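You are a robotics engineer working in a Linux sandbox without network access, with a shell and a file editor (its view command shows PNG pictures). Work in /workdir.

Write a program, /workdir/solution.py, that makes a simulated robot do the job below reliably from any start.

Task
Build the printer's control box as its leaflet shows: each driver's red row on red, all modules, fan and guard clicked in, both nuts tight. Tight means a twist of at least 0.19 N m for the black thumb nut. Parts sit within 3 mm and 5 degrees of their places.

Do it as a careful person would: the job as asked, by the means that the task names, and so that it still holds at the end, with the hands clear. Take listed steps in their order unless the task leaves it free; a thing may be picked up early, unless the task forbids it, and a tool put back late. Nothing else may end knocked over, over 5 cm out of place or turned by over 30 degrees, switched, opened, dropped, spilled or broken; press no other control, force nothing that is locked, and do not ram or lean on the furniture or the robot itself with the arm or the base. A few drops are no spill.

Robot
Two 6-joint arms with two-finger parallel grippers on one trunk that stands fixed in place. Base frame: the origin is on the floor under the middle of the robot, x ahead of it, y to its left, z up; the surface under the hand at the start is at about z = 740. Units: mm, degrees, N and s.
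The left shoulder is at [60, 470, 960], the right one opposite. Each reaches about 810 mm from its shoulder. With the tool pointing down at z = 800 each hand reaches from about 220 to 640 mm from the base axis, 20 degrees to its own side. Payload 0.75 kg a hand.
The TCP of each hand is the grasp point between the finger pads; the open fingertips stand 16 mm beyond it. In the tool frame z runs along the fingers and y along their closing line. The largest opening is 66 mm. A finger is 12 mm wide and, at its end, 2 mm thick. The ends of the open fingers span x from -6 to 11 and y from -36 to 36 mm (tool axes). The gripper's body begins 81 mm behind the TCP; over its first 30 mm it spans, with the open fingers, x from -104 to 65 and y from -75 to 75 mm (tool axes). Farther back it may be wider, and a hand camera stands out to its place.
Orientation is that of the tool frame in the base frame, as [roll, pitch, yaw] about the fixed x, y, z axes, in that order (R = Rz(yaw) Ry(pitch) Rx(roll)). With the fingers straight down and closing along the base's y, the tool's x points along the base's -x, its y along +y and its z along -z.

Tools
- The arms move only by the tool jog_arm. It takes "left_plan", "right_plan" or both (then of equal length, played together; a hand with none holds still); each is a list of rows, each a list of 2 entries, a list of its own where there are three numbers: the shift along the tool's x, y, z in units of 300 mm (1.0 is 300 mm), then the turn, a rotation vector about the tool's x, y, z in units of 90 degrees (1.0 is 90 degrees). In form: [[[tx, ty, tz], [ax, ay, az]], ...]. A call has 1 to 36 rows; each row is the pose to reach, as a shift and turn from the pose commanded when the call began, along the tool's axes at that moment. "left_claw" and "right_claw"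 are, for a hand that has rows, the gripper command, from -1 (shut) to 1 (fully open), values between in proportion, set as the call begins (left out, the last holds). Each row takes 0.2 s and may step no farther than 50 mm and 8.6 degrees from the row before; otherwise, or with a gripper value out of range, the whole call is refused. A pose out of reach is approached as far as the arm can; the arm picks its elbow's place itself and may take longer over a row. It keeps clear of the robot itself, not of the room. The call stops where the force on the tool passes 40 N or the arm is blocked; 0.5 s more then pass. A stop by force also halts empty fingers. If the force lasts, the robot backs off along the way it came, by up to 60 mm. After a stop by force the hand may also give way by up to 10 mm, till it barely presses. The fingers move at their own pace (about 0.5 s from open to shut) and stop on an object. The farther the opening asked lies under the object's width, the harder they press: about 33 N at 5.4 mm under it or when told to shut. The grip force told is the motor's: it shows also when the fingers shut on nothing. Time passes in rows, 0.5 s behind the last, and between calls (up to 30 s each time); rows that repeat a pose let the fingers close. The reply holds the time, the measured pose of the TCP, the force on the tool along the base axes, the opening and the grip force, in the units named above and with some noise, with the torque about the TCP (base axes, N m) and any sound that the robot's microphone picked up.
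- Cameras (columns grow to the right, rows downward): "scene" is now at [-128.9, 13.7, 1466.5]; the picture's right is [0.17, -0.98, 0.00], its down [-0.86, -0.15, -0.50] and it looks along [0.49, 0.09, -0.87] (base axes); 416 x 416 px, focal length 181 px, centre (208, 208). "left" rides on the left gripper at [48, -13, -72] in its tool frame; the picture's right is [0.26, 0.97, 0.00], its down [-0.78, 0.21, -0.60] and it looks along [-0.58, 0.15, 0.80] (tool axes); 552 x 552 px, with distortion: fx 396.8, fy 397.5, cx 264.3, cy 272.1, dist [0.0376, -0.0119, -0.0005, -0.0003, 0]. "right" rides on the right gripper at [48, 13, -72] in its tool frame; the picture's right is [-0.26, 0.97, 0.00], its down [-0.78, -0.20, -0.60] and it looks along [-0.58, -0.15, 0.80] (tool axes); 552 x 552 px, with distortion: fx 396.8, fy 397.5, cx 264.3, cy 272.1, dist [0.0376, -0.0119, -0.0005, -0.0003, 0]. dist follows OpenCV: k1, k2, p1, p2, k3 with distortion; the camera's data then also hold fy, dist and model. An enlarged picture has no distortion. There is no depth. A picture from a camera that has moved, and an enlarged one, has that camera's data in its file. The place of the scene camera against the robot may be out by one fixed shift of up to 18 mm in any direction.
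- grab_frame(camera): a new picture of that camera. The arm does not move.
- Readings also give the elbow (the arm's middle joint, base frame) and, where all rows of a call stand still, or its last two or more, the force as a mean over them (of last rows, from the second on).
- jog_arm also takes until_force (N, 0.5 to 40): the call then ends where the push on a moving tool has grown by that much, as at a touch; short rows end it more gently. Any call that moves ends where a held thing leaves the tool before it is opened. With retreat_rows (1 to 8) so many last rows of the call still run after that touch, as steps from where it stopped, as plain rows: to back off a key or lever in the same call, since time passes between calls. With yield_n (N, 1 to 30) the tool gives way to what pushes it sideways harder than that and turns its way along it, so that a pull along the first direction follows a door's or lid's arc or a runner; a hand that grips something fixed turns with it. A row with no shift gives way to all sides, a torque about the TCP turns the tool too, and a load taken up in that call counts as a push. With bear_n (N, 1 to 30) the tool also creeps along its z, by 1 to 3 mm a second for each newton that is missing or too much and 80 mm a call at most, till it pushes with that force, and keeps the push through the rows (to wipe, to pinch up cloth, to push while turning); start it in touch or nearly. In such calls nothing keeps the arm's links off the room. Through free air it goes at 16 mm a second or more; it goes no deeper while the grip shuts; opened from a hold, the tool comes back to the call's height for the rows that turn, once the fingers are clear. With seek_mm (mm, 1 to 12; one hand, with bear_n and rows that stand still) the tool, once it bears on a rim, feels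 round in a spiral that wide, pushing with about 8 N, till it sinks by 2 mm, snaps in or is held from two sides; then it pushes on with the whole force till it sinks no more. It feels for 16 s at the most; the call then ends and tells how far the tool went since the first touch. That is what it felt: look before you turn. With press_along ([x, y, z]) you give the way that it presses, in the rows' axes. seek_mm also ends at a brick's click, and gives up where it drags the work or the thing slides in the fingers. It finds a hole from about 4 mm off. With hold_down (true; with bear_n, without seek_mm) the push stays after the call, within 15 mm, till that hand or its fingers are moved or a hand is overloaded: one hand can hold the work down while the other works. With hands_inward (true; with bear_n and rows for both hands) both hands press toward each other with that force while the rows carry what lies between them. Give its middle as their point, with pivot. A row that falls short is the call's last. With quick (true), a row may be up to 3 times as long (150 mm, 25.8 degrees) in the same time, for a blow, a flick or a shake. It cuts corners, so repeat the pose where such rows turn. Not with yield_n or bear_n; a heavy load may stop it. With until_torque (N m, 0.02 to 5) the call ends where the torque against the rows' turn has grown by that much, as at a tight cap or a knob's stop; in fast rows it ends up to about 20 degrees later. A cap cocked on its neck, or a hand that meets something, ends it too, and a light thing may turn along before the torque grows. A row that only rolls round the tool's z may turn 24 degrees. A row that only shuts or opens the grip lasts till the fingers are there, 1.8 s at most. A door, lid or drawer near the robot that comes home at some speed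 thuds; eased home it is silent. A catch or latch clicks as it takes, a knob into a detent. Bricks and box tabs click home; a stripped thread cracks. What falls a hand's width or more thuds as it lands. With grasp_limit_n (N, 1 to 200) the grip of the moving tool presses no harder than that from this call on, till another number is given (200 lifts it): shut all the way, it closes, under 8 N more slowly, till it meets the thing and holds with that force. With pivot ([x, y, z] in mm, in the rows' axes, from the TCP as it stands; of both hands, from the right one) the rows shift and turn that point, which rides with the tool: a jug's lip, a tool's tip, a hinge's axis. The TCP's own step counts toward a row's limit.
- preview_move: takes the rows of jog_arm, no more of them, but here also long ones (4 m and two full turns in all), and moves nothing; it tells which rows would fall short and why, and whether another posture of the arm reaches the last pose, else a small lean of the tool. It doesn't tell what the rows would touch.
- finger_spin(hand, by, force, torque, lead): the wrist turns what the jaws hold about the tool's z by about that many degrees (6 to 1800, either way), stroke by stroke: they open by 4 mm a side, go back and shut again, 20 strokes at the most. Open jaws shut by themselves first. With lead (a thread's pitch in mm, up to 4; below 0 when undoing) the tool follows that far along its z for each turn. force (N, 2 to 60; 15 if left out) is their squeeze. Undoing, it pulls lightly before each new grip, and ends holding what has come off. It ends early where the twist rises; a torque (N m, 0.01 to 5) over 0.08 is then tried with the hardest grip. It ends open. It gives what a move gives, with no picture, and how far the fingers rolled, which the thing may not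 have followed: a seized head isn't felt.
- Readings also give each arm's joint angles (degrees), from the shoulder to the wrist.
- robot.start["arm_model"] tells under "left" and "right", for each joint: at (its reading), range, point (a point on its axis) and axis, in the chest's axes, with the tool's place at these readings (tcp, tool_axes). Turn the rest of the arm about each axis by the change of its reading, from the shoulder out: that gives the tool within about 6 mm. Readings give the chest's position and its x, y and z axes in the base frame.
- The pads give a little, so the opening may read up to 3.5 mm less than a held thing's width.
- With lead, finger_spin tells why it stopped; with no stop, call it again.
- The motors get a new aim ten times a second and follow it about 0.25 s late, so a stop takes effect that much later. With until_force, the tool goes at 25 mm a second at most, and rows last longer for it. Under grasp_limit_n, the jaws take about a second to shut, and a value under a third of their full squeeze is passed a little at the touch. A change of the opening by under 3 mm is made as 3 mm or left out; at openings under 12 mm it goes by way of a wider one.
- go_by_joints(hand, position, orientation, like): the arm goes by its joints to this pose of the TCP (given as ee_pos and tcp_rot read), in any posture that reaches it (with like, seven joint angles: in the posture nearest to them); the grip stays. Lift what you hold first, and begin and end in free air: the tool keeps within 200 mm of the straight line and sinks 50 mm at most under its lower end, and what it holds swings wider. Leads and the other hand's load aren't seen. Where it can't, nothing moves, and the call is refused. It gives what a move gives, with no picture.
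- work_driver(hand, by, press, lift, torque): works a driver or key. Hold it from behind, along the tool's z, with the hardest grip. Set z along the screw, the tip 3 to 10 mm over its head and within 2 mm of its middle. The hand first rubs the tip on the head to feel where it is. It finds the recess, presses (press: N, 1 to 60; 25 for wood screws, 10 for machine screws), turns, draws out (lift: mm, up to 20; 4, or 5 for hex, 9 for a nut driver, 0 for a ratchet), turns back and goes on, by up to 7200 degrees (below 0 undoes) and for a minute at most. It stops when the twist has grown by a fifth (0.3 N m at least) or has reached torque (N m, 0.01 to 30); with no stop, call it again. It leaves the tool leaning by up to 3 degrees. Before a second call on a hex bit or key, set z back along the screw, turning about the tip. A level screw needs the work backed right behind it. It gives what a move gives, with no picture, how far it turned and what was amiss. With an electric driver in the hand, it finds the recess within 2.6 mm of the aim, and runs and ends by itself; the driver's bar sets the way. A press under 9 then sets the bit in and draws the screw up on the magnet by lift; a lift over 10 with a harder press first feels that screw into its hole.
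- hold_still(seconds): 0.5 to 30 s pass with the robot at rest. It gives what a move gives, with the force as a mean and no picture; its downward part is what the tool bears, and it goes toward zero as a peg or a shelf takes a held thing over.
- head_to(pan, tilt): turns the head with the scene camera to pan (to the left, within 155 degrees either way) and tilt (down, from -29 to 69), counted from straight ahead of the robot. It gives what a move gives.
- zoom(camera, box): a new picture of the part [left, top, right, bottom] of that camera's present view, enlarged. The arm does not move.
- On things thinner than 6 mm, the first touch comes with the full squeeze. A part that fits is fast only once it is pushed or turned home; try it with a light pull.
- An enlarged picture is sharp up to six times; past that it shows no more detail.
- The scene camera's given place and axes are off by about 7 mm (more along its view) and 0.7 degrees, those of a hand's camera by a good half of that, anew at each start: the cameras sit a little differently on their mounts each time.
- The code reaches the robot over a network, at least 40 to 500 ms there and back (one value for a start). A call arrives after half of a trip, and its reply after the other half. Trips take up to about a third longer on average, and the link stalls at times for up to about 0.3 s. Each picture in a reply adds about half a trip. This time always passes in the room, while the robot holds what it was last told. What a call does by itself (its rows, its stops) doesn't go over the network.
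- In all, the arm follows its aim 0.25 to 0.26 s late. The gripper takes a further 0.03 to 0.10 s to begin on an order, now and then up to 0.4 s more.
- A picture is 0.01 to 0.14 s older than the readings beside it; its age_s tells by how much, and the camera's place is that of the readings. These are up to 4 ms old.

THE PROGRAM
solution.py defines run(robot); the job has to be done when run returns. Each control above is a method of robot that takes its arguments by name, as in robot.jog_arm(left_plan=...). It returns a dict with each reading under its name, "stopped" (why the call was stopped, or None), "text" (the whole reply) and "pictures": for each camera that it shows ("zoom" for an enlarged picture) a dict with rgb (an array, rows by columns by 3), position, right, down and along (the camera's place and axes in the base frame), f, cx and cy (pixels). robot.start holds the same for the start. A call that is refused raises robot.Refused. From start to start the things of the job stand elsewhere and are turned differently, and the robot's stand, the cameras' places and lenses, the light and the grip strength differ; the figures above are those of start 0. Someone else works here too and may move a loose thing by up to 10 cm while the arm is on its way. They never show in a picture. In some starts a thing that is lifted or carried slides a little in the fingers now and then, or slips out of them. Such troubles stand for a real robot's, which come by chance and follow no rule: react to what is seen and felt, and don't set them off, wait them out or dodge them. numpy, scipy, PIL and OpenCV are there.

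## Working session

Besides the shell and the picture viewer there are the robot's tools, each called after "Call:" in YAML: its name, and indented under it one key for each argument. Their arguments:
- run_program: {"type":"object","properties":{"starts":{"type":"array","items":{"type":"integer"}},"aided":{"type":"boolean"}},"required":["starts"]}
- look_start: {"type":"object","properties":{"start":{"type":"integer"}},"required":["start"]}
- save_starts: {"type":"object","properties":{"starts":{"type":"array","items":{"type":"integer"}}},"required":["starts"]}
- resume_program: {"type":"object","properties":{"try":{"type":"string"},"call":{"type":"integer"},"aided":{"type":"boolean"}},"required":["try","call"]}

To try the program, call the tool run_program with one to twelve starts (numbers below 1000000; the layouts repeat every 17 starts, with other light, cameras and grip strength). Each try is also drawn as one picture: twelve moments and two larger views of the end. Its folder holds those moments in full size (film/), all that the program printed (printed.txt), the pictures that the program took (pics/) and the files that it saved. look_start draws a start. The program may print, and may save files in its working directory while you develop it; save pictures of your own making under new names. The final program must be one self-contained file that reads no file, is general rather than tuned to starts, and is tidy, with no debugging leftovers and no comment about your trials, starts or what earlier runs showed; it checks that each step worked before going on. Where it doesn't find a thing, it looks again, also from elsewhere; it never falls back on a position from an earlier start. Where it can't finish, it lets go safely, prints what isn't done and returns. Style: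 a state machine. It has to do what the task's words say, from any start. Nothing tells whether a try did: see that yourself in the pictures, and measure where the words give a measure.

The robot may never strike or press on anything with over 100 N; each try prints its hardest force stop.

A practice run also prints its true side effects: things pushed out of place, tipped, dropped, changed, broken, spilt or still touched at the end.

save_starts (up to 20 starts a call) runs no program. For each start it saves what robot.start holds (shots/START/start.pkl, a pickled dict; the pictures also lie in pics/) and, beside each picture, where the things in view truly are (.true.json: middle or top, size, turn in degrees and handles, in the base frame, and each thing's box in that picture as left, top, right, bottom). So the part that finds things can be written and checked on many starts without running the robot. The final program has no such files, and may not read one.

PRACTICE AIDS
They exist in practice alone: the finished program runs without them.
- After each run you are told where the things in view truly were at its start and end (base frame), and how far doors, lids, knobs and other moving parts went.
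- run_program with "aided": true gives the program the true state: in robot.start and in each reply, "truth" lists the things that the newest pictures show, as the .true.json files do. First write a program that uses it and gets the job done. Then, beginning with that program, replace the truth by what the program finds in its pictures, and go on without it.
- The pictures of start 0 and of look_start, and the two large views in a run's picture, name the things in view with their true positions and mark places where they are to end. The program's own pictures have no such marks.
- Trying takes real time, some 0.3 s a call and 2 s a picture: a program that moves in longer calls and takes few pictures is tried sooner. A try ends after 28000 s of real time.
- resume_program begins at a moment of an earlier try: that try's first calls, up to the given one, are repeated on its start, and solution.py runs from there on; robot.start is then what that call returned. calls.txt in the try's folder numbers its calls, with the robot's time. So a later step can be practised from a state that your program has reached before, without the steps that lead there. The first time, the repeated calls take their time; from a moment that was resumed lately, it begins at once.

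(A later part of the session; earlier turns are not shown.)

```bash
cd /workdir && cat src/j_job.py
```

```text
# ---------------------------------------------------------------- the job: each state returns the next one

STROKE, TIGHT = 150.0, 0.36


class Job(Bench):

    def begin(self):
        for arm in self.arms:
            arm.go_home()
        self.robot.head_to(pan=0, tilt=48)
        self.survey([self.hood, self.holder, self.plate, self.board, self.strip, self.fan, self.guard, *self.nuts])
        self.calibrate()
        return self.choose

    def choose(self):
        """Take up the leaflet's next part, and settle how to handle it."""
        part = self.part = next((part for part in self.parts if not part.fitted), None)
        if part is None:
            return self.finish
        way = self.plan(part, part.place, 0 if part in self.nuts else 45 if part in self.modules else 30)
        if way is NO_WAY and part not in self.modules:
            way = self.plan_stage(part)
        if way is NO_WAY and part.base is None:
            way = self.plan_fetch(part)
        if way is NO_WAY:
            raise Hopeless(f'the {part.name} is out of reach')
        _, self.arm, self.grip, self.place, self.turn = way
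        self.misses, self.failures, self.arm.clicked = 0, 0, False
        self.park(self.right if self.arm is self.left else self.left)
        return self.preview if part in self.wide and self.place is part.place else self.approach

    def preview(self):
        """Measure the seat of a wide part now, since the part will hide it."""
        arm = self.arm
        self.travel(arm, raised(self.part.place.pose @ spin(self.turn) @ self.grip, 100), claw=66)
        self.missing = self.plate
        return self.approach if self.look(arm.picture(), self.plate, 10) else self.search

    def approach(self):
        """Bring the open fingers over the part."""
        arm, part = self.arm, self.part
        sight = self.missing = part if part.base in (None, self.rest) else part.base
        depth, planned, guessed = part.top - part.floor, part.pose, not part.root.measured
        self.travel(arm, arm.vantage(raised(part.pose @ self.grip, depth), part.pose[:3, 3]), claw=part.opening if self.place else 66)
        if not self.look(arm.picture(), sight, 20):
            return self.search
        if norm(between(planned, part.pose)[:2]) > 12 or guessed and arm.spare(part.pose @ self.grip) < 10:
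            return self.choose
        arm.hover(raised(part.pose @ self.grip, depth - 8))
        if not self.look(arm.picture(), sight, 3):
            return self.search
        return self.grasp if self.place else self.fetch

    def close_on(self):
        """Come down round the part, and shut the fingers."""
        arm, part = self.arm, self.part
        target, depth = part.pose @ self.grip, part.top - part.floor
        for height, side in ((depth + 3, 9), (depth / 2, 4), (0, 0)):
            arm.slide(arm.miss(raised(arm.slant(target, side), height - side), TIP))
        arm.rest(claw=0)

    def fetch(self):
        """Drag a part nearer that lies too far off for a good grip."""
        arm, part = self.arm, self.part
        self.close_on()
        if arm.gap > part.width / 2:
            pull = shift(*45 * unit((arm.shoulder - part.pose[:3, 3]) * (1, 1, 0)))
            arm.move(raised(pull @ arm.tool, 2), pace=6, free=False)
            part.found_at(pull @ part.pose)
            arm.rest()
        arm.claw(66)
        arm.move(raised(arm.tool, 45), pace=12)
        return self.search

    def search(self):
        """Look again, with the head camera, for what is not where it was."""
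        for arm in self.arms:
            self.park(arm)
        self.survey([self.missing])
        return self.retake if self.part.turned else self.carry if self.part.base is self.arm else self.choose

    def recover(self):
        """Get clear after a trouble, and find out whether the part is still in the fingers."""
        arm, part = self.arm, self.part
        arm.rest()
        if part.base is arm and abs(arm.gap + 1 - part.width) < 3 and not part.turned:
            arm.move(raised(arm.tool, max(self.place.entry + 18 - self.proud()[2], 10) if self.aside() < 10 else 20), pace=8)
            if self.look_in_hand(arm.picture(), part):
                return self.carry
        arm.claw(part.opening)
        arm.move(raised(arm.tool, 45), pace=12)
        if part.turned:
            return self.regrip
        return self.refind if part.base is arm else self.choose

    def refind(self):
        raise Hopeless(f'the {self.part.name} is lost')

    def grasp(self):
        arm, part = self.arm, self.part
        self.close_on()
        if abs(arm.gap + 1 - part.width) > 3:
            raise Trouble(f'the fingers did not close on the {part.name}')
        held = inv(arm.tool) @ part.pose
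        part.source = Place(None, part.pose)
        part.put(arm, shift(y=-apply(held, (*part.centre, part.floor))[1]) @ held)
        part.gripped, part.likeness = part.local, 0.0
        arm.move(raised(arm.tool, 25), pace=8)
        self.check()
        return self.carry

    def target(self):
        """The tool's pose that has the held part just over where it first meets its seat.  Each failure tries another spot."""
        aside = rot((0, 0, 137.5 * self.failures)) @ (1.1 * np.sqrt(max(self.failures - 1, 0)), 0, self.place.entry - 0.3)
        return self.place.pose @ shift(*aside) @ spin(self.turn) @ inv(self.part.local)

    def point(self):
        """Where the held part meets its seat, in the tool frame."""
        return apply(self.part.local, (0, 0, -self.place.entry * (self.part in self.modules)))

    def proud(self):
        """How far the part is from its seat, in the seat's axes."""
        return (inv(self.place.pose) @ self.part.pose)[:3, 3]

    def aside(self):
        """How far the part is beside the spot that it was aimed at."""
        return norm(self.arm.miss(self.target(), self.point())[:2])

    def askew(self):
        return tilt_of(inv(self.place.pose) @ self.part.pose)

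    def awkward(self):
        """Whether the part has shifted so far in the fingers that it needs a new grip."""
        arm, part = self.arm, self.part
        tool, shifted = raised(self.target(), -self.place.entry), tilt_of(self.grip @ part.local)
        return self.place is part.place and (arm.spare(tool) < -6 or arm.bend(tool) < 2 or shifted > (7 if part in self.wide else 25))

    def check(self):
        """Measure how the part lies in the fingers.  Gives the picture."""
        pic = self.arm.picture()
        if not self.look_in_hand(pic, self.part):
            raise Trouble(f'the {self.part.name} is not in the fingers')
        return pic

    def see_seat(self, pic, doubt):
        """Measure the seat, unless the part hides it.  Tells whether all is well."""
        self.missing = self.plate if self.part in self.sleeves else self.place.home
        return self.part in self.wide or self.place.home is None or self.look(pic, self.missing, doubt)

    def carry(self):
        if self.awkward():
            return self.put_back
        if self.place.home is None:
            self.travel(self.arm, raised(self.target(), 50))
            return self.offer
        seat, home = self.place.pose[:3, 3], self.place.home.pose[:3, 3]
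        self.travel(self.arm, self.arm.vantage(self.target(), seat, (seat + home) / 2))
        return self.offer if self.see_seat(self.check(), 10) else self.search

    def put_back(self):
        """Take the part back to where it came from, for a new grip."""
        self.place, self.turn, self.failures = self.part.source, 0, 0
        return self.carry

    def offer(self):
        """Line the part up over its seat."""
        arm, part = self.arm, self.part
        arm.hover(self.target(), self.place.entry)
        pic = self.check()
        if apply(inv(arm.tool), self.place.pose[:3, 3])[0] < 35 and not self.see_seat(pic, 2):
            return self.carry
        miss = arm.close_in(self.target(), self.point(), self.place.entry)
        if not self.place.entry:
            return self.lower
        if miss > (1.3 if part in self.snaps else 1.0) + 0.1 * self.misses:
            self.misses += 1
            return self.back_off
        return self.screw if part in self.nuts else self.press if part in self.snaps else self.enter

    def retry(self):
        self.failures, self.misses = self.failures + 1, 0
        if self.failures > 10:
            raise Hopeless(f'the {self.part.name} does not go in')
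        return self.back_off

    def back_off(self):
        arm = self.arm
        arm.rest()
        arm.move(raised(arm.tool, max(self.place.entry - self.proud()[2], 0) + 18), pace=8)
        return self.put_back if self.awkward() else self.offer

    def enter(self):
        """Stir the part under a slowly growing push till its holes drop over the studs."""
        wide, entry = self.part in self.wide, self.place.entry
        for _ in range(2):
            self.arm.wiggle(3.5, self.point(), 1.1, 1.0 if wide else 0.4, 30, 26)
            if self.proud()[2] < entry - 2.5:
                self.check()
                seen = inv(self.place.pose) @ self.part.pose
                if seen[2, 3] + wide * STUD_X * abs(seen[2, 0]) < entry - 3.5 and self.aside() < 3.5:
                    return self.lower
            if self.askew() > 2.5 or self.aside() > 3.5:
                break
        return self.retry

    def lower(self):
        arm, part = self.arm, self.part
        while self.proud()[2] > 2.5:
            before = self.proud()[2]
            arm.slide(-min(before - 0.5, 14) * UP, 4)
            if before - self.proud()[2] < 0.5 and arm.force[2] > 9:
                if not self.place.entry:
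                    break
                return self.retry
        if self.place.entry:
            self.check()
            if self.aside() > 5 or self.askew() > 6:
                return self.retry
        if self.place is self.board.place:
            return self.pull
        arm.slide(-2.5 * UP)
        return self.release

    def press(self):
        """Stir the part into its socket, under a growing push, till it snaps home."""
        arm = self.arm
        arm.clicked = False
        arm.slide(-1.5 * UP)
        for force in (8, 12, 16, 20, 24, 28):
            arm.wiggle(force, self.point(), 1.2, 0.6)
            if arm.clicked:
                return self.release
            if self.aside() > 2.6:
                break
        return self.retry

    def pull(self):
        """Pull the plate, by the board on its studs, to where both hands reach all of it."""
        arm = self.arm
        self.plate.found_at(self.board.pose @ inv(self.place.seat))
        arm.move(shift(*(self.site() - self.plate.pose)[:2, 3]) @ arm.tool, pace=10, free=False)
        self.plate.found_at(self.board.pose @ inv(self.place.seat))
        return self.release

    def screw(self):
        """Settle the nut on the tip of its stud."""
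        self.arm.slide(-1.0 * UP)
        self.arm.wiggle(4, self.point(), 1.1, 0.4)
        return self.spin_down if self.aside() < 2.4 else self.retry

    def spin_down(self):
        """Turn the nut as far as the wrist goes, and tighten it once it meets the roof."""
        arm = self.arm
        before = arm.wound
        free = arm.roll(STROKE - before, 10, 1.2, until_torque=0.12)
        while not free and arm.wound < STROKE + 15:
            arm.roll(2, 1.1)
            if arm.twist > TIGHT:
                return self.release
        self.part.turned += arm.wound - before
        if self.part.turned > 12 * 360:
            raise Hopeless(f'the {self.part.name} does not get tight')
        return self.regrip

    def regrip(self):
        """Let go of the nut, and turn the wrist back."""
        arm, nut = self.arm, self.part
        arm.rest()
        arm.claw(52)
        nut.put(self.hood, raised(self.place.seat, max(self.place.entry - nut.turned / 360, 0)))
        arm.roll(-STROKE - arm.wound, 22)
        self.misses = 0
        return self.retake

    def retake(self):
        """Take the nut again, with its middle on the wrist's axis."""
        arm, nut = self.arm, self.part
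        grip = raised(nut.grip(arm.bearing(nut.pose[:3, 3]) + STROKE - yaw_of(nut.pose), 0), 2.5)
        if norm(arm.miss(self.place.pose @ grip, TIP)) > 70:
            self.travel(arm, raised(self.place.pose @ grip, 60), claw=52)
        arm.hover(self.place.pose @ grip)
        pic, self.missing = arm.picture(), self.hood
        if not (self.look(pic, self.hood, 4) or self.look(pic, self.hood, 20)):
            return self.search
        if arm.close_in(self.place.pose @ grip, TIP) > 1.4 + 0.3 * self.misses:
            self.misses += 1
            return self.retake
        arm.rest(claw=0, lean=0.7)
        if abs(arm.gap + 1 - nut.width) > 3:
            raise Trouble(f'the fingers did not close on the {nut.name}')
        nut.put(arm, inv(arm.tool) @ nut.pose)
        return self.spin_down

    def release(self):
        """Let go, and see that the part sits where it should."""
        arm, part, place = self.arm, self.part, self.place
        clicked = arm.clicked
        arm.rest(lean=1.0 * clicked)
        if clicked and not arm.clicked:
            return self.press
        arm.claw(part.opening)
        if place is not part.place:
            part.put(None, part.pose)
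            part.stand = place.pose[2, 3] - TABLE
            arm.move(raised(arm.tool, 45), pace=12)
            return self.choose
        part.put(place.home, place.seat)
        arm.move(raised(arm.tool, 30), arm.vantage(raised(arm.tool, -20), part.pose[:3, 3]), pace=15)
        pic = arm.picture()
        self.look(pic, part if part in self.wide else place.home, 25 if part is self.board else 6)
        T, share = locate(pic, [(part.shape, part.pose)] + self.scenery(part), 2, (0.5, 0.5, 3, 1, 1, 1))
        if share < part.enough:
            return self.refind
        part.fitted = arm.clicked == clicked and (inv(part.pose) @ T)[2, 3] < 3
        return self.choose

    def finish(self):
        for arm in self.arms:
            self.park(arm)
```

```bash
cd /workdir && cat src/i_bench.py src/h_things.py src/g_survey.py
```

```text
# ---------------------------------------------------------------- the bench: what is where, and how to get there

CRUISE, SITE_X = TABLE + 110.0, 290.0
SQUARE, ROUND = range(0, 360, 90), range(0, 360, 15)
# A way to handle a part: its cost, the arm, the tool's pose on the part, the place to take it to and its turn there.
Way = collections.namedtuple('Way', 'cost arm grip place turn')
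NO_WAY = Way(np.inf, None, None, None, 0)


class Bench:

    def __init__(self, robot):
        self.robot = robot
        self.left, self.right = self.arms = [Arm(robot, 'left'), Arm(robot, 'right')]
        self.plate, self.holder = Thing('base plate', plate_shape()), Thing('module holder', holder_shape())
        self.strip, self.rest = Thing('sleeve strip', strip_shape(), range(0, 180, 15)), Thing('board rest', rest_shape())
        self.board = Part('main board', board_shape()).put(self.rest, shift(z=REST_TOP + BOARD_THICKNESS))
        self.board.hold_by(3, 22, 15.9, (0, 180), CAPACITOR).belongs(self.plate, (0, 0, BOARD_TOP), STUD_TOP - BOARD_TOP + BOARD_THICKNESS)
        self.modules = [Part(m.name, m.shape).put(self.holder, shift(*m.in_holder))
                        .hold_by(m.floor, m.shape.corners()[..., 2].max(), m.width, (0, 180))
                        .belongs(self.board, m.on_board, min(m.socket[2] - 1, 7)) for m in MODULES]
        self.sleeves = [Part(f'{name} sleeve', sleeve_shape()).put(self.strip, shift(26 * side, 0, STRIP_TOP))
                        .hold_by(20, SLEEVE_LENGTH, 13.5, ROUND)
                        .belongs(self.board, (STUD_X * side, 0, 0), STUD_TOP - BOARD_TOP, ROUND)
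                        for name, side in (('left', -1), ('right', 1))]
        self.hood = Part('hood', hood_shape()).hold_by(HOOD_ROOF + 1, COLLAR_TOP, 45.4, SQUARE)
        self.hood.belongs(self.plate, (0, 0, HOOD_FOOT), STUD_TOP - BOARD_TOP - SLEEVE_LENGTH)
        self.nuts = [Part(f'{name} nut', nut_shape(), [0]).hold_by(3, NUT_HEIGHT, 25.4, ROUND, tip=TIP * UP)
                     .belongs(self.hood, (STUD_X * side, 0, HOOD_ROOF), STUD_TOP - HOOD_FOOT - HOOD_ROOF, ROUND)
                     for name, side in (('left', -1), ('right', 1))]
        for nut in self.nuts:
            nut.enough = 0.3
        self.fan = Part('fan', fan_shape(), range(-135, -45, 15)).hold_by(10, FAN_HEIGHT, 40, SQUARE)
        self.fan.belongs(self.hood, (0, 0, HOOD_ROOF), COLLAR_TOP - HOOD_ROOF, SQUARE)
        self.guard = Part('fan guard', guard_shape(), range(-135, -45, 15)).hold_by(1.5, GUARD_HEIGHT, 45, SQUARE)
        self.guard.belongs(self.fan, (0, 0, FAN_HEIGHT - 7), 7, SQUARE)
        self.parts = [self.board, *self.modules, *self.sleeves, self.hood, *self.nuts, self.fan, self.guard]
        self.wide, self.snaps = (self.board, self.hood), (*self.modules, self.fan, self.guard)
        self.things = [Thing('stand', stand_shape()).put(None, shift(z=TABLE)), self.holder, self.plate, self.rest, self.strip, *self.parts]
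        self.drift = np.eye(4)

    # ---- what is where

    def whole(self, thing, without=None):
        """The shape of a thing with all that it carries."""
        shape = Shape().add(thing.shape)
        for other in self.things:
            if other.base is thing and other is not without:
                shape.add(self.whole(other, without), other.local[:3, 3])
        return shape

    def scenery(self, without=None):
        """The shape and pose of each stack, leaving out one thing with all that it carries."""
        return [(self.whole(thing, without), thing.pose) for thing in self.things
                if thing.root is thing and thing is not without and thing.local is not None]

    def look(self, pic, thing, doubt):
        """Measure a thing that lies within doubt mm of where it is thought to be.  Tells whether it was seen."""
        spread = (doubt, doubt, 1.5, 0.5, 0.5, max(1, doubt / 4))
        T, share = locate(pic, [(self.whole(thing), thing.levelled())] + self.scenery(thing), doubt, spread)
        if share > thing.enough:
            thing.found_at(T)
            thing.root.measured = True
        return share > thing.enough

    def look_in_hand(self, pic, part):
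        """Measure how the part lies in the fingers.  Tells whether it was seen."""
        tool = part.base.tool
        others = [(shape, inv(tool) @ T) for shape, T in self.scenery(part)]
        pic = pic.within(tool)
        T, share = locate(pic, [(part.shape, part.gripped)] + others, 2, (1.0, 0.5, 0.8, 0.7, 1.5, 1))
        if share < max(part.enough, 0.85 * part.likeness):
            for doubt in (3, 8):
                slid, likeness = locate(pic, [(part.shape, part.local)] + others, doubt, (4, 0.7, 4, 2, 8, 4))
                if likeness > share + 0.06 and norm(part.drift(slid) / (9, 3, 9)) < 1:
                    T, share = slid, likeness
        if share > part.enough - 0.05:
            part.local, part.likeness = T, share
            if norm(between(part.gripped, T) / (1.5, 1.5, 1.5, 2, 2, 2)) > 1:
                part.gripped = T
        return share > part.enough - 0.05

    def overview(self):
        data = self.robot.grab_frame(camera='scene')['pictures']['scene']
        whole = Picture(data, camera_pose(data))
        pics = []
        for x in (370, 640):
            for y in (370, 150, -50, -250):
                (u, v), = whole.project(np.eye(4), [(x, y, TABLE + 15)])
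                half = 0.2 * whole.f
                box = [int(u - half), int(v - half), int(u + half), int(v + half)]
                data = self.robot.zoom(camera='scene', box=box)['pictures']['zoom']
                pics.append(Picture(data, self.drift @ camera_pose(data)))
        return top_view(pics)

    def survey(self, things):
        """Find these things on the table with the head camera."""
        view = self.overview()
        for thing in things:
            thing.root.local, thing.root.measured = None, False
        for thing in things:
            for shape, T in self.scenery():
                for corners in shape.corners():
                    view.hide(T, corners, 1)
            thing.root.local = shift(z=TABLE)
            T, merit = search(view, self.whole(thing), [spin(yaw) @ thing.pose for yaw in thing.yaws])
            thing.found_at(T)

    def calibrate(self):
        """Learn how the cameras sit on the hands, and where the hands truly are for their readings."""
        sightings = []
        rough = {thing: thing.pose for thing in (self.board, self.holder, self.plate)}
        for arm, own in ((self.left, self.board), (self.right, self.holder)):
            shots = []
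            for gap in (43, 23, 66):
                arm.claw(gap)
                shots.append((arm.shot(), arm.gap))
            arm.mount, share = fit_mount(shots, MOUNTS[arm.name])
            views = ((own, 0, 0, 300), (own, -50, 0, 260), (own, 50, 10, 260), (own, 0, 30, 240), (own, -25, -10, 210),
                     (own, 70, 0, 220), (own, -70, 15, 280), (own, 25, 20, 200),
                     (self.plate, 0, 25, 300), (self.plate, 35, 10, 260), (self.plate, -35, 15, 240))
            for k, (thing, turn, tilt, distance) in enumerate(views):
                point = thing.pose[:3, 3]
                arm.move(arm.viewpoint(point, arm.bearing(point) + turn, tilt, distance))
                doubt = 45 if sum(s[0] is arm for s in sightings) < 3 or k == 8 else 10
                T, share = locate(arm.picture(), [(self.whole(thing), thing.pose)], doubt, (30, 30, 30, 4, 4, 4))
                if share > 0.35:
                    sightings.append((arm, arm.q, thing, inv(arm.tool) @ T))
                if k in (0, 2, 7, 10):
                    for seen, T in calibrate(self.arms, sightings).items():
                        seen.found_at(T)
            self.park(arm)
        self.drift = shift(*np.mean([thing.pose[:2, 3] - T[:2, 3] for thing, T in rough.items()], axis=0))
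        for thing in (self.hood, self.strip, self.fan, self.guard, *self.nuts):
            thing.found_at(self.drift @ thing.pose)

    # ---- moving about

    def travel(self, arm, *targets, claw=None):
        """Go to the first target at a height that clears everything, and on through the others."""
        hang = max([part.floor + 10 for part in self.parts if part.base is arm] + [0])
        ends = [raised(T, max(CRUISE + hang - apply(T, TIP)[2], 0)) for T in (arm.tool, targets[0])]
        arm.move(*ends, *targets, claw=claw)
        if norm(arm.miss(targets[-1], TIP)) > 35:
            arm.move(raised(arm.tool, 60))
            arm.go_home()
            arm.move(ends[1], *targets)

    def park(self, arm):
        if norm(arm.miss(arm.home, TIP)) > 60:
            self.travel(arm, arm.home)

    def strain(self, arm, tool, hand, scenery, leeway=3.0):
        """How awkward a pose of the tool is, for the arm's reach and for the room round the hand."""
        spare, turn, bend = arm.spare(tool), abs(arm.swivel(tool)), arm.bend(tool)
        if spare < -leeway or turn > 125 or bend < 6:
            return np.inf
        points = apply(tool, hand)
        room = points[:, 2] - TABLE
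        for shape, T in scenery:
            if shape.distance(apply(inv(T), [tool[:3, 3]]))[0] < 170:
                room = np.minimum(room, shape.distance(apply(inv(T), points)))
        needed = 1 + 0.05 * np.linalg.norm(hand - TIP, axis=1)
        tight = (needed / np.maximum(room, 0.01)).max()
        return np.inf if tight > 2 else 0.3 * max(30 - spare, 0) + 2 * max(4 - spare, 0) + 0.3 * max(30 - bend, 0) + 0.03 * turn + 10 * tight ** 2

    def plan(self, part, place, steepest):
        """The cheapest way to take the part and set it down at the place."""
        best, scenery = NO_WAY, self.scenery(part)
        for arm in self.arms:
            hand = hand_points(arm.mount, part.opening)
            for tilt in range(0, steepest + 1, 3):
                if 0.3 * tilt > best.cost:
                    break
                there = {}
                for heading in part.headings:
                    grip = part.grip(heading, tilt)
                    here = self.strain(arm, part.pose @ grip, hand, scenery, part.leeway) + 0.3 * tilt
                    for turn in place.turns if here < best.cost else ():
                        key = (heading + turn) % 360
                        if key not in there:
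                            there[key] = self.strain(arm, place.pose @ spin(turn) @ grip, hand, scenery)
                        if here + there[key] < best.cost:
                            best = Way(here + there[key], arm, grip, place, turn)
        return best

    def free_spots(self, part):
        """Clear spots on the table from which an upright hand can take the part on to its seat, the nearest first."""
        def spare(arm, point):
            return arm.spare(pose(point, tool_axes(0)))

        seat = part.place.pose[:3, 3]
        arms = [arm for arm in self.arms if spare(arm, seat) > min(max(spare(other, seat) for other in self.arms) - 1, 15)]
        points = np.array([(x, y, TABLE) for x in range(270, 600, 30) for y in range(-300, 360, 30)])
        room = np.min([shape.distance(apply(inv(T), points)) for shape, T in self.scenery(part)], axis=0)
        clear = points[room > 45 + 1.4 * np.abs(part.shape.corners()[..., :2]).max()]
        return sorted((point for point in clear if max(spare(arm, point) for arm in arms) > 25), key=lambda point: norm(point - part.pose[:3, 3]))

    def plan_stage(self, part):
        """The cheapest way to set the part down where it can be gripped better."""
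        places = [Place(None, flat(*point, -90), 0, ROUND) for point in self.free_spots(part)[:12:2]]
        return min([self.plan(part, place, 57) for place in places] + [NO_WAY], key=lambda way: way.cost)

    def plan_fetch(self, part):
        """The cheapest rough grip, askew or on its near half, by which a far part can be dragged nearer."""
        best, scenery = NO_WAY, self.scenery(part)
        for arm in self.arms:
            hand = hand_points(arm.mount, 66)
            for swerve, share, tilt in itertools.product(range(-40, 41, 5), (0, 0.1, 0.2, 0.3), range(24, 49, 3)):
                heading = arm.bearing(part.pose[:3, 3]) - yaw_of(part.pose) + swerve
                askew = np.abs(wrap(heading - np.array(part.headings))).min()
                grip = shift(*rot((0, 0, heading)) @ (-share * part.width, 0, 0)) @ part.grip(heading, tilt)
                cost = self.strain(arm, part.pose @ grip, hand, scenery, part.leeway) + 0.3 * (tilt + askew) + share * (15 + 1.5 * askew)
                if cost < best.cost:
                    best = Way(cost, arm, grip, None, 0)
        return best

    def site(self):
        """Where the plate can be pulled to, nearly straight forward, so that both hands reach all of it."""
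        start = self.plate.levelled()
        rim = lattice((-102, -74, 3), (102, 74, 3), 12)
        others = self.scenery(self.plate)

        def end(swerve):
            way = start[:3, :3] @ rot((0, 0, swerve)) @ (0, -1, 0)
            return shift(*way * (SITE_X - start[0, 3]) / way[0]) @ start

        def cost(swerve):
            steps = [nudged(start, between(start, end(swerve)) * share) @ spin(0.4 * swerve * share) for share in (0.2, 0.4, 0.6, 0.8, 1)]
            rooms = [min(shape.distance(apply(inv(there) @ T, rim)).min() for shape, there in others) for T in steps]
            return max(steps[-1][1, 3], 20) + 0.06 * swerve ** 2 + 2 * sum(max(18 - room, 0) ** 2 for room in rooms)

        return end(min(range(-15, 16, 3), key=cost))


# ---------------------------------------------------------------- the things on the table

FACING = range(-135, -44, 15)


class Thing:
    """A rigid thing.  Its base is the thing or the arm that carries it, or None on the table."""

    def __init__(self, name, shape, yaws=FACING, stand=0.0):
        self.name, self.shape, self.yaws, self.stand = name, shape, yaws, stand
        self.base, self.local, self.measured = None, None, False
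        self.enough = 0.4  # the share of its edges that a picture has to show

    def put(self, base, local):
        self.base, self.local = base, local
        return self

    @property
    def pose(self):
        return self.local if self.base is None else self.base.pose @ self.local

    @property
    def root(self):
        return self.base.root if isinstance(self.base, Thing) else self

    @property
    def offset(self):
        """The pose on the lowest thing of its stack."""
        return np.eye(4) if self.root is self else self.base.offset @ self.local

    def found_at(self, T):
        """Move the whole stack that this thing belongs to."""
        self.root.local = T @ inv(self.offset)

    def levelled(self):
        """The pose, if the lowest thing of its stack stands squarely on the table."""
        T = self.root.pose
        return flat(T[0, 3], T[1, 3], TABLE + self.root.stand, yaw_of(T)) @ self.offset


class Place:
    """A seat on a thing, or on its own.  A part first meets it when entry mm higher, and fits it with any of the turns."""

    def __init__(self, home, seat, entry=0.0, turns=(0,)):
        self.home, self.seat, self.entry, self.turns = home, seat, entry, turns

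    @property
    def pose(self):
        return self.seat if self.home is None else self.home.pose @ self.seat


class Part(Thing):
    """A thing to be fitted."""

    def hold_by(self, floor, top, width, headings, centre=(0, 0), tip=TIP):
        """The fingers take it between floor and top, leaning toward one of the headings."""
        self.floor, self.top, self.width, self.headings, self.centre, self.tip = floor, top, width, headings, centre, tip
        self.opening = min(width + 14, 66)
        return self

    def belongs(self, home, seat, entry, turns=(0,)):
        self.place, self.fitted, self.turned = Place(home, shift(*seat), entry, turns), False, 0.0
        return self

    def grip(self, heading, tilt):
        """The tool's pose in the part's frame."""
        R, half = tool_axes(heading, tilt), (self.top - self.floor) / 2
        beyond = (half - 5 * np.sin(np.radians(tilt))) / np.cos(np.radians(tilt))
        if tilt > 45:
            beyond = min(beyond, 3.0)
        return pose((*self.centre, self.floor + half) + R @ (beyond * UP - self.tip), R)

    def drift(self, local):
        """How far the gripped spot would have moved in the fingers, if the held part lay like this."""
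        spot = apply(inv(self.gripped), self.tip)
        return apply(local, spot) - self.tip

    @property
    def leeway(self):
        """How far out of reach it may seem to lie, and still be worth a closer look."""
        return 3.0 if self.root.measured else 25.0


def raised(T, height):
    return shift(z=height) @ T


# ---------------------------------------------------------------- the table as the head camera sees it

NEAR, FAR, RIGHT, LEFT = 190.0, 730.0, -350.0, 480.0


def camera_pose(data):
    axes = np.column_stack([data['right'], data['down'], data['along']])
    return pose(data['position'], Rotation.from_matrix(axes).as_matrix())


def top_view(pics):
    """The pictures of one camera as a single one that looks straight down, with a pixel for each mm of table."""
    x, y, z = pics[0].at[:3, 3]
    size = 960
    data = {'f': z - TABLE, 'cx': LEFT + 60 - y, 'cy': FAR + 190 - x, 'rgb': np.zeros((size, size, 3), np.uint8)}
    at = pose((x, y, z), [[0, -1, 0], [-1, 0, 0], [0, 0, -1]])
    rows, columns = np.mgrid[:size, :size]
    ground = at[:3, 3] + data['f'] * Picture(data, at).rays(np.c_[columns.ravel(), rows.ravel()])
    total, count = np.zeros((size, size, 3), 'f4'), np.zeros((size, size, 1), 'f4')
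    for pic in pics:
        where = pic.project(np.eye(4), ground).reshape(size, size, 2).astype('f4')
        weight = np.maximum(np.minimum(where - 1, pic.size - 2 - where).min(2, keepdims=True), 0) ** 2
        total += weight * cv2.remap(pic.rgb, where, None, cv2.INTER_CUBIC)
        count += weight
    view = Picture(dict(data, rgb=(total / (count + 1e-6)).astype(np.uint8)), at)
    view.clear = (count[..., 0] > 0).astype(np.uint8)
    return view


def colour_match(pic, things):
    """How well the hue and the brightness of the first thing agree with the picture, from 0 to 1."""
    box = np.clip(pic.outline(*things[0]), 0, pic.size)
    pixels = np.stack(np.meshgrid(np.linspace(box[0], box[2], 30), np.linspace(box[1], box[3], 30)), 2).reshape(-1, 2)
    pixels = pixels[pic.shows(pixels)]
    _, colour, index = pic.trace(things, pixels)
    if (index == 0).sum() < 10:
        return 0.0
    seen = pic.rgb[pixels[:, 1].round().astype(int), pixels[:, 0].round().astype(int)]
    ratio = np.log(seen[index == 0].mean(0) + 20) - np.log(colour[index == 0].mean(0) + 20)
    return float(np.exp(-0.5 * (((ratio - ratio.mean()) ** 2).sum() / 0.3 ** 2 + (ratio.mean() + 0.25) ** 2 / 0.5 ** 2)))


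def search(view, shape, attitudes):
    """The best place for the shape in the top view, in any of the attitudes (poses over the origin), and its merit."""
    level = (500, 500, 0.1, 0.1, 0.1, 30)
    found = []
    for x in np.linspace(NEAR, FAR, 5)[1::2]:
        for y in np.linspace(RIGHT, LEFT, 7)[1::2]:
            for attitude in attitudes:
                found.append(slide_match(view, [(shape, shift(x, y) @ attitude)], level, 140, detail=40))
    best, tried = (None, 0.0), []
    for T, _ in sorted(found, key=lambda entry: -entry[1]):
        if len(tried) >= 6 or any(norm(between(T, other) / (15, 15, 1, 20, 20, 20)) < 1 for other in tried):
            continue
        tried.append(T)
        T, _ = slide_match(view, [(shape, T)], level, 15, np.arange(-9, 10, 3))
        T, share, _ = edge_fit([view], [(shape, T)], (T, (10, 10, 0.1, 0.1, 0.1, 10)), (4, 2))
        _, likeness = slide_match(view, [(shape, T)], level, 1)
        merit = (share * max(likeness, 0) * colour_match(view, [(shape, T)])) ** (1 / 3)
        if merit > best[1]:
            best = (T, merit)
    return best
```

```bash
cd /workdir && cat src/f_arm.py src/e_fingers.py src/a_geom.py
```

```text
# ---------------------------------------------------------------- the arms

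JOINTS = [0, 1, 3, 4, 5, 6]
STRETCH, REACH, FOREARM, HAND_LENGTH = 606.0, 600.0, 300.0, 200.0
# The elbow's place, out and up from the shoulder, a little before the shoulder meets its stop.
LOWEST_ELBOW = (299.5, 62.0)
TIP = np.array([TIP_X, 0.0, TIP_Z])
# How far the joints' zeros, the arm's foot and the fingers may lie from where they are read.
DOUBTS = np.r_[1.5, 1, 1, 3, 3, 3, 6, 6, 2, 0.3, 0.3, 2, 1, 2, 0.3, 0.3, 0.3]
# The joints' springs, in N m for a degree.
SPRINGS = np.array([2.0, 6.0, 10.0, 0.8, 1.8, 0.5])


class Trouble(Exception):
    """Something went other than planned."""


class Hopeless(Exception):
    """The job cannot be finished."""


def tool_axes(yaw, tilt=0.0):
    """The tool pointing down, leaning by tilt toward the compass direction yaw."""
    return rot((0, 0, yaw)) @ rot((0, -tilt, 0)) @ np.diag([-1.0, 1.0, -1.0])


class Linkage:
    """The joints of one arm, as their readings place the tool."""

    def __init__(self, model, chest):
        self.points = np.array(model['point'])[JOINTS] + chest
        self.axes = unit(np.array(model['axis'])[JOINTS])
        self.zero = np.array(model['at'])[JOINTS]
        self.low, self.high = np.array(model['range'])[JOINTS].T
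        self.tool = pose(model['tcp'] + chest, Rotation.from_matrix(np.transpose(model['tool_axes'])).as_matrix())

    def chain(self, q):
        """The tool's pose, and a point on each joint's axis with the axis."""
        T, points, axes = np.eye(4), [], []
        for point, axis, R in zip(self.points, self.axes, rot(self.axes * (q - self.zero)[:, None])):
            points.append(T[:3, :3] @ point + T[:3, 3])
            axes.append(T[:3, :3] @ axis)
            T = T @ pose(point - R @ point, R)
        return T @ self.tool, np.array(points), np.array(axes)

    def place(self, q):
        return self.chain(q)[0]

    def rates(self, q):
        """The tool's pose, and its step for a degree of each joint."""
        T, points, axes = self.chain(q)
        return T, np.vstack([np.cross(axes, T[:3, 3] - points).T * np.pi / 180, axes.T])

    def solve(self, target, q):
        for _ in range(30):
            T, J = self.rates(q)
            miss = between(T, target)
            if norm(miss) < 0.005:
                break
            step = np.linalg.solve(J.T @ J + 1e-3 * np.eye(6), J.T @ miss)
            q = q + step * min(1.0, 25 / np.abs(step).max())
        return q


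class Arm:
    """One arm with its camera.  Poses are those of the true tool, as far as the calibration knows it."""

    def __init__(self, robot, name):
        self.robot, self.name, self.side = robot, name, 1 if name == 'left' else -1
        self.linkage = Linkage(robot.start['arm_model'][name], np.array(robot.start['chest position']))
        self.shoulder, self.home = self.linkage.points[1], pose((220, 520 * self.side, 1080), tool_axes(0))
        self.errors, self.mount, self.clicked = np.zeros(len(DOUBTS)), MOUNTS[name], False
        self.read(robot.start)
        self.aim = self.linkage.place(self.q)

    def read(self, reply):
        name = self.name
        reading = pose(reply[name + '_ee_pos'], Rotation.from_euler('xyz', reply[name + '_tcp_rot'], degrees=True).as_matrix())
        self.q = self.linkage.solve(reading, np.array(reply[name + '_joint angles'])[JOINTS])
        self.gap, self.force = reply[name + '_finger_gap'], np.array(reply[name + '_force'])
        self.twist, self.reply = -reading[:3, 2] @ reply[name + '_torque'], reply

    def ends(self, errors):
        """The corrections at the arm's foot and at its fingers."""
        return (nudged(pose(self.shoulder), np.r_[errors[6:11], 0]) @ pose(-self.shoulder), nudged(np.eye(4), errors[11:]))

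    def true(self, q, errors):
        foot, fingers = self.ends(errors)
        return foot @ self.linkage.place(q + errors[:6]) @ fingers

    @property
    def tool(self):
        return self.true(self.q, self.errors)

    pose = tool

    def joints(self, target, near):
        foot, fingers = self.ends(self.errors)
        reading = inv(foot) @ target @ inv(fingers)
        wrist = apply(reading, (0, 0, -HAND_LENGTH)) - self.shoulder
        reading[:3, 3] -= unit(wrist) * max(norm(wrist) - REACH - 3, 0)
        return self.linkage.solve(reading, near + self.errors[:6]) - self.errors[:6]

    def spare(self, target):
        """How much farther out the wrist could go, with the tool at the target."""
        x, y, z = apply(target, (0, 0, -HAND_LENGTH)) - self.shoulder
        limit = LOWEST_ELBOW[0] + np.sqrt(max(FOREARM ** 2 - max(LOWEST_ELBOW[1] - z, 0) ** 2, 0))
        return min(limit, np.sqrt(max(REACH ** 2 - z ** 2, 0))) - np.hypot(x, y)

    def bend(self, target):
        """How far the wrist is bent down from the line of the forearm, with the tool at the target."""
        wrist = apply(target, (0, 0, -HAND_LENGTH)) - self.shoulder
        forearm = np.arcsin(unit(wrist)[2]) - np.arccos(min(norm(wrist) / STRETCH, 1))
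        return np.degrees(forearm - np.arctan2(target[2, 2], target[:3, 2] @ unit(wrist * (1, 1, 0))))

    def bearing(self, point):
        return np.degrees(np.arctan2(point[1] - self.shoulder[1], point[0] - self.shoulder[0]))

    def swivel(self, target):
        """How far the target is turned to the left from the arm's own plane."""
        return wrap(yaw_of(target @ pose(turn=tool_axes(0))) - self.bearing(target[:3, 3]))

    def posture(self, target):
        """The joints for the target, with the wrist bent downward and nothing wound up."""
        return self.joints(target, np.array([-self.side * self.bearing(target[:3, 3]), 30, 60, 0, 70, self.side * self.swivel(target)]))

    @property
    def wound(self):
        """How far the last joint is turned clockwise, as seen from behind."""
        return -self.side * self.q[5]

    def slack(self, q):
        """Gravity and friction keep each joint off its aim: the middle and half the width of that band."""
        T, points, axes = self.linkage.chain(q)
        elbow, hand = (np.array([points[2], apply(T, (0, 0, -160))]) - self.shoulder) @ np.cross(axes[1], UP)
        load = 0.0076 * elbow + 0.012 * hand
        low = np.array([-0.2, -0.35 - 0.3 * load, -0.75, -0.15, -0.25, -0.2])
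        high = np.array([0.2, 0.3 - 0.075 * load, 0.15, 0.15, 0.25, 0.2])
        return (high + low) / 2, (high - low) / 2

    def lean(self):
        """Where each joint's aim lies in its band, from -1 to 1."""
        middle, half = self.slack(self.q)
        return np.clip((self.linkage.solve(self.aim, self.q) - self.q - middle) / half, -1, 1)

    def anchor(self, lean):
        """Take the aim to lie at these places in the bands."""
        middle, half = self.slack(self.q)
        self.aim = self.linkage.place(self.q + middle + lean * half)

    def go_home(self):
        """Go out of the way by the joints, which also unwinds the wrist."""
        like = np.insert(self.posture(self.home), 2, 0).tolist()
        self.read(self.robot.go_by_joints(hand=self.name, position=self.home[:3, 3].tolist(), orientation=[180, 0, 180], like=like))
        self.anchor(0.0)

    def send(self, rows, aim, **options):
        """Play rows that end at this aim."""
        self.read(self.robot.jog_arm(**{self.name + '_plan': rows}, **options))
        for sound in re.findall(r'\b(snap|click|pop)\b', self.reply['text']):
            self.clicked = sound != 'pop'
        stopped = self.reply['stopped']
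        self.aim = self.linkage.place(self.q) if stopped else aim
        if stopped and 'torque grew' not in stopped:
            raise Trouble(f'the {self.name} arm was {stopped}')

    def jog(self, aims, claw=None):
        """Send the aims as rows."""
        path, last = [], self.aim
        for aim in aims:
            step = between(last, aim)
            count = int(max(norm(step[:3]) / 49, norm(step[3:]) / 8.4)) + 1
            path += [nudged(last, step * (k + 1) / count) for k in range(count)]
            last = aim
        options = {} if claw is None else {self.name + '_claw': float(np.clip(claw / 33 - 1, -1, 1))}
        for first in range(0, len(path), 36):
            steps = [inv(self.aim) @ aim for aim in path[first:first + 36]]
            self.send([[(step[:3, 3] / 300).tolist(), (rotvec(step) / 90).tolist()] for step in steps], self.aim @ steps[-1], **options)

    def claw(self, gap):
        self.jog([self.aim] * 2, gap)

    def move(self, *targets, pace=40.0, claw=None, free=True):
        """Go through the targets along straight lines, at about pace mm a row; free means that nothing is touched."""
        start, q, lean, aims = self.tool, self.q, self.lean(), []
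        for target in targets:
            step, before = between(start, target), q
            swing = self.posture(target) - before if norm(step[3:]) > 20 else np.zeros(6)
            count = int(1.3 * max(norm(step[:3]), 6 * norm(step[3:]), 6 * np.abs(swing).max()) / pace) + 2
            for time in np.arange(1, count + 1) / count:
                share = time * time * (3 - 2 * time)
                T = nudged(start, step * share)
                if swing.any():
                    T[:3, :3] = self.true(before + swing * share, self.errors)[:3, :3]
                last, q = q, self.joints(T, q)
                lean = np.clip(lean + (q - last) / 0.15, -1, 1)
                middle, half = self.slack(q)
                aims.append(self.linkage.place(q + middle + lean * half))
            aims.append(aims[-1])
            start = target
        self.jog(aims, claw)
        if free:
            self.anchor(np.where((self.q - before) * lean > 0.7, lean, self.lean()))

    def slide(self, step, pace=6.0):
        """Shift the aim without a turn: joints that keep their direction then follow it exactly."""
        count = int(norm(step) / pace) + 1
        self.jog([shift(*step * min(k / count, 1)) @ self.aim for k in range(1, count + 2)])

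    def slant(self, target, height, drop=0.0):
        """A pose over the target, from which no joint has to turn back on the way to it and drop mm farther down."""
        wrist = apply(target, (0, 0, -HAND_LENGTH)) - self.shoulder
        out, span = unit(wrist * (1, 1, 0)), norm(wrist)
        rise, bend = wrist[2] / span, np.sqrt(max(STRETCH ** 2 - span ** 2, 0)) / span
        outside = np.clip(0.5 * bend - rise, 0, 0.36) if drop > 9 and rise > 0.09 else -0.3 - max(rise, 0.06)
        return shift(*height * UP + min(height, 36) * (0.32 * self.side * np.cross(UP, out) + outside * out)) @ target

    def miss(self, target, point):
        return apply(target, point) - apply(self.tool, point)

    def hover(self, target, drop=0.0):
        self.move(self.slant(target, 38, drop), self.slant(target, 22, drop), pace=20)

    def close_in(self, target, point, drop=0.0):
        """Come down the slant till a point of the tool is where the target has it.  Gives the miss sideways."""
        short = shift(*(self.slant(target, 1, drop) - target)[:2, 3]) @ target
        for height in (11, 5, 1.8, 0):
            self.slide(self.miss(self.slant(short, height, drop), point))
        return norm(self.miss(short, point)[:2])

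    def wiggle(self, force, point, width, twist, rows=20, ramp=3):
        """Have the joints' springs push a point of the tool straight down, while waist and wrist stir it by width mm."""
        T, J = self.linkage.rates(self.q)
        middle, half = self.slack(self.q)
        sink = J[2] + np.radians(np.cross(J[3:].T, T[:3, :3] @ point)[:, 2])
        push = between(self.aim, self.linkage.place(self.q + middle + half * (0, 1, 0, 0, 0, 0) - force * np.degrees(sink) / 1000 / SPRINGS))
        swing = half + np.r_[width / np.linalg.norm(J[:3, :5], axis=0).clip(1), twist]
        outward = unit((T[:2, 3] - self.shoulder[:2]) @ J[:2, 3:5])
        steps = []
        for k in range(1, rows + 1):
            stir = np.r_[np.sin(0.9 * k), 0, 0, outward * np.cos(0.9 * k), np.sin(1.3 * k)] * np.clip(min((k - 2) / 8, (rows - k) / 3), 0, 1)
            steps.append(push * min(k / ramp, 1) + J @ (swing * stir))
        self.jog([nudged(self.aim, step) for step in steps])

    def roll(self, angle, pace, lead=0.0, **options):
        """Turn the last joint, clockwise as seen from behind, and advance by lead.  Tells whether it got all the way."""
        count = int(abs(angle) / pace) + 1
        shares = np.minimum(np.arange(1, count + 3) / count, 1).tolist()
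        self.send([[[0, 0, lead / 300 * share], [0, 0, angle / 90 * share]] for share in shares], self.aim @ flat(0, 0, lead, angle), **options)
        return not self.reply['stopped']

    def rest(self, claw=None, lean=0.0):
        """Take the strain out of the joints, so that the hand stays put.  With lean up to 1 it tends downward."""
        middle, half = self.slack(self.q)
        step = between(self.aim, self.linkage.place(self.q + middle + half * (0, lean, 0, 0, 0, 0)))
        self.jog([nudged(self.aim, step * share) for share in (0.5, 1)], claw)

    def shot(self):
        return self.robot.zoom(camera=self.name, box=[0, 0, 552, 552])['pictures']['zoom']

    def picture(self):
        reply = self.robot.zoom(camera=self.name, box=[0, 0, 552, 552])
        if self.name + '_ee_pos' in reply:
            self.read(reply)
        pic = Picture(reply['pictures']['zoom'], self.tool @ self.mount)
        hide_fingers(pic, self.tool, self.gap)
        return pic

    def vantage(self, target, *points):
        """A pose well over the target, drawn back till the camera has the points in view."""
        T = self.slant(target, 70)
        back = unit(T[:3, 0] * (1, 1, 0))
        return shift(*back * max(apply(inv(T), points)[:, 0].max() - 10, 0) / (back @ T[:3, 0])) @ T

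    def viewpoint(self, point, heading, tilt, distance):
        """The pose from which the camera has the point just ahead of the fingertips."""
        R = tool_axes(heading, tilt)
        sight = unit(np.array([TIP_X + 16, 0, TIP_Z]) - self.mount[:3, 3])
        return pose(point - R @ (self.mount[:3, 3] + distance * sight), R)


def calibrate(arms, sightings):
    """Fit the arms' errors and the things' places to the sightings: (arm, joints, thing, its pose in the tool frame)."""
    things = list(dict.fromkeys(thing for _, _, thing, _ in sightings))
    count = len(DOUBTS) * len(arms)

    def unpack(x):
        places = {thing: thing.pose @ flat(a, b, 0, yaw) for thing, (a, b, yaw) in zip(things, x[count:].reshape(-1, 3))}
        return dict(zip(arms, x[:count].reshape(len(arms), -1))), places

    def misfit(x):
        errors, places = unpack(x)
        misses = [between(places[thing], arm.true(q, errors[arm]) @ seen) / (0.5, 0.5, 0.5, 0.25, 0.25, 0.15)
                  for arm, q, thing, seen in sightings]
        return np.r_[np.ravel(misses), x / np.r_[np.tile(DOUBTS, len(arms)), np.tile((8, 8, 2), len(things))]]

    start = np.r_[np.ravel([arm.errors for arm in arms]), np.zeros(3 * len(things))]
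    errors, places = unpack(least_squares(misfit, start, loss='soft_l1', xtol=1e-3, max_nfev=10).x)
    for arm in arms:
        arm.errors = errors[arm]
    return places


# ---------------------------------------------------------------- the fingers as their own camera sees them

MOUNTS = {'left': pose((48.2, -12.7, -73.9), rot((-31.16, -23.98, 72.44))),
          'right': pose((48.2, 13.3, -73.9), rot((-25.69, -33.37, 100.8)))}
TIP_X, TIP_Z = 2.1, 16.0
# Corners of a finger in the tool frame, with y counted outward from its pad.
TIP_FRONT, TIP_BACK, TIP_OUTER = (7.03, -0.06, 16), (-2.85, 0, 16.4), (7.03, 2.44, 16)
SHANK_OUTER, SHANK_BACK = (15.17, 19.65, -24), (-17.21, 3.95, -24)
BLADE = np.array([TIP_FRONT, TIP_BACK, TIP_OUTER, (-2.85, 2.5, 16.4), (17, 4.5, -33), (17, 23.5, -33), (-28, 6.5, -54), (-28, 25, -54)])
KNUCKLE = np.array([(x, y, z) for x, z in ((17, -33), (29, -41), (35, -52), (34, -61), (-28, -54)) for y in (4.5 - (z + 33) / 12, 28)])


def finger(points, side, gap):
    return np.asarray(points, float) * (1, side, 1) + (0, side * gap / 2, 0)


def hide_fingers(pic, tool, gap):
    for side in (-1, 1):
        for piece in (BLADE, KNUCKLE):
            pic.hide(tool, finger(piece, side, gap), 2 + pic.f / 300)


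def lattice(low, high, spacing):
    return np.stack(np.meshgrid(*(np.linspace(a, b, int((b - a) / spacing) + 2) for a, b in zip(low, high))), 3).reshape(-1, 3)


def hand_points(mount, gap):
    """Points all over the fingers, the camera and the gripper's body, in the tool frame."""
    share = np.r_[np.linspace(0, 0.5, 8), 0.65, 0.8, 1][:, None, None]
    blade = (BLADE[:4] + share * (BLADE[[4, 6, 5, 7]] - BLADE[:4])).reshape(-1, 3)
    fingers = [finger(np.vstack([blade, KNUCKLE]), side, gap) for side in (-1, 1)]
    return np.vstack(fingers + [apply(mount, lattice((-22, -22, -20), (22, 22, 0), 14)), lattice((-104, -75, -111), (65, 75, -81), 31)])


def finger_edges(gap):
    """Points on the fingers' outlines, the outlines' directions, and the way into the finger."""
    points, ways, inward = [], [], []
    for side in (-1, 1):
        for a, b, count, way_in in ((TIP_FRONT, TIP_BACK, 8, (0, 1, -1)), (TIP_BACK, SHANK_BACK, 16, (1, 1, 0)),
                                    (TIP_OUTER, SHANK_OUTER, 16, (-1, -1, 0))):
            a, b = finger([a, b], side, gap)
            points += list(a + (b - a) * np.linspace(0.1, 0.9, count)[:, None])
            ways += [unit(b - a)] * count
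            inward += [np.multiply(way_in, (1, side, 1))] * count
    return np.array(points), np.array(ways), np.array(inward)


def fit_mount(shots, nominal):
    """The camera's pose on the tool, from (picture data, opening) pairs; and the share of edges found."""
    pics = [(Picture(data, nominal), gap) for data, gap in shots]
    base = np.diag(1 / np.array([4, 4, 4, 0.4, 0.4, 0.4]) ** 2)
    brighter = unit((1, 0.1, -0.15))
    to_camera = nominal[:3, 3]
    frame = start = pose(to_camera)
    for reach in (40, 24, 12, 5, 3):
        rows = []
        for pic, gap in pics:
            points, ways, inward = finger_edges(gap)
            points = points - to_camera
            pixels = pic.project(frame, points)
            across = unit(pic.project(frame, points + 0.1 * ways) - pixels)[:, ::-1] * (1, -1)
            across *= -np.sign(((pic.project(frame, points + 0.1 * inward) - pixels) * across).sum(1))[:, None]
            where, strength = edge_profiles(pic, pixels, across, np.tile(brighter, (len(pixels), 1)), reach)
            inner = cv2.remap(pic.tones[..., 0], (pixels[:, None] + (where[..., None] - 3) * across[:, None]).astype('f4'), None, cv2.INTER_LINEAR)
            rows.append((np.einsum('nk,nki->ni', across, pic.motion(frame, points)), where,
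                         strength * pic.shows(pixels)[:, None] / (1 + (inner / 70) ** 4)))
        J, where, strength = (np.vstack(part) for part in zip(*rows))
        step = np.zeros(6)
        for width in np.geomspace(0.7 * reach, 1.0, 10):
            miss, weight = nearest_peaks(where, strength, J @ step, width)
            step += np.linalg.solve(J.T @ (J * weight[:, None]) + base, J.T @ (weight * miss) + base @ (between(frame, start) - step))
        frame = nudged(frame, step)
    return start @ inv(frame) @ nominal, nearest_peaks(where, strength, J @ step, 1.5)[1].mean()
"""Builds the printer's control box, step by step as its leaflet shows.

Every part has a small 3-D model.  The head camera finds the parts roughly, the
hand cameras fit the models' edges to measure them against the fingers, and the
arms close the remaining gap by looking and moving in turn.  Lengths are in mm
and angles in degrees.  A pose is a 4 x 4 matrix.  A part's own x runs to the
right and its y away from the builder, as in the leaflet.
"""
import collections
import copy
import itertools
import re

import cv2
import numpy as np
from scipy.optimize import least_squares
from scipy.spatial.transform import Rotation

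TABLE = 740.0
UP = np.array([0.0, 0.0, 1.0])


# ---------------------------------------------------------------- geometry

def pose(position=(0, 0, 0), turn=None):
    T = np.eye(4)
    T[:3, 3] = position
    if turn is not None:
        T[:3, :3] = turn
    return T


def shift(x=0.0, y=0.0, z=0.0):
    return pose((x, y, z))


def rot(vector):
    return Rotation.from_rotvec(np.asarray(vector, float), degrees=True).as_matrix()


def rotvec(R):
    return Rotation.from_matrix(R[:3, :3]).as_rotvec(degrees=True)


def spin(angle):
    return pose(turn=rot((0, 0, angle)))


def flat(x, y, z, yaw):
    return pose((x, y, z), rot((0, 0, yaw)))


def inv(T):
    return pose(-T[:3, :3].T @ T[:3, 3], T[:3, :3].T)


def apply(T, points):
    return np.asarray(points, float) @ T[:3, :3].T + T[:3, 3]


def yaw_of(T):
    return np.degrees(np.arctan2(T[1, 0] - T[0, 1], T[0, 0] + T[1, 1]))


def tilt_of(T):
    return np.degrees(np.arccos(np.clip(T[2, 2], -1, 1)))


def wrap(angle, period=360.0):
    return (angle + period / 2) % period - period / 2


def unit(v):
    v = np.asarray(v, float)
    return v / np.maximum(np.linalg.norm(v, axis=-1, keepdims=True), 1e-9)


def norm(v):
    return float(np.linalg.norm(v))


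def nudged(T, step):
    """T shifted by step[:3] and turned about its origin by step[3:], in the outer axes."""
    return pose(T[:3, 3] + step[:3], rot(step[3:]) @ T[:3, :3])


def between(A, B):
    """The step for which nudged(A, step) is B."""
    return np.r_[B[:3, 3] - A[:3, 3], rotvec(B[:3, :3] @ A[:3, :3].T)]
```

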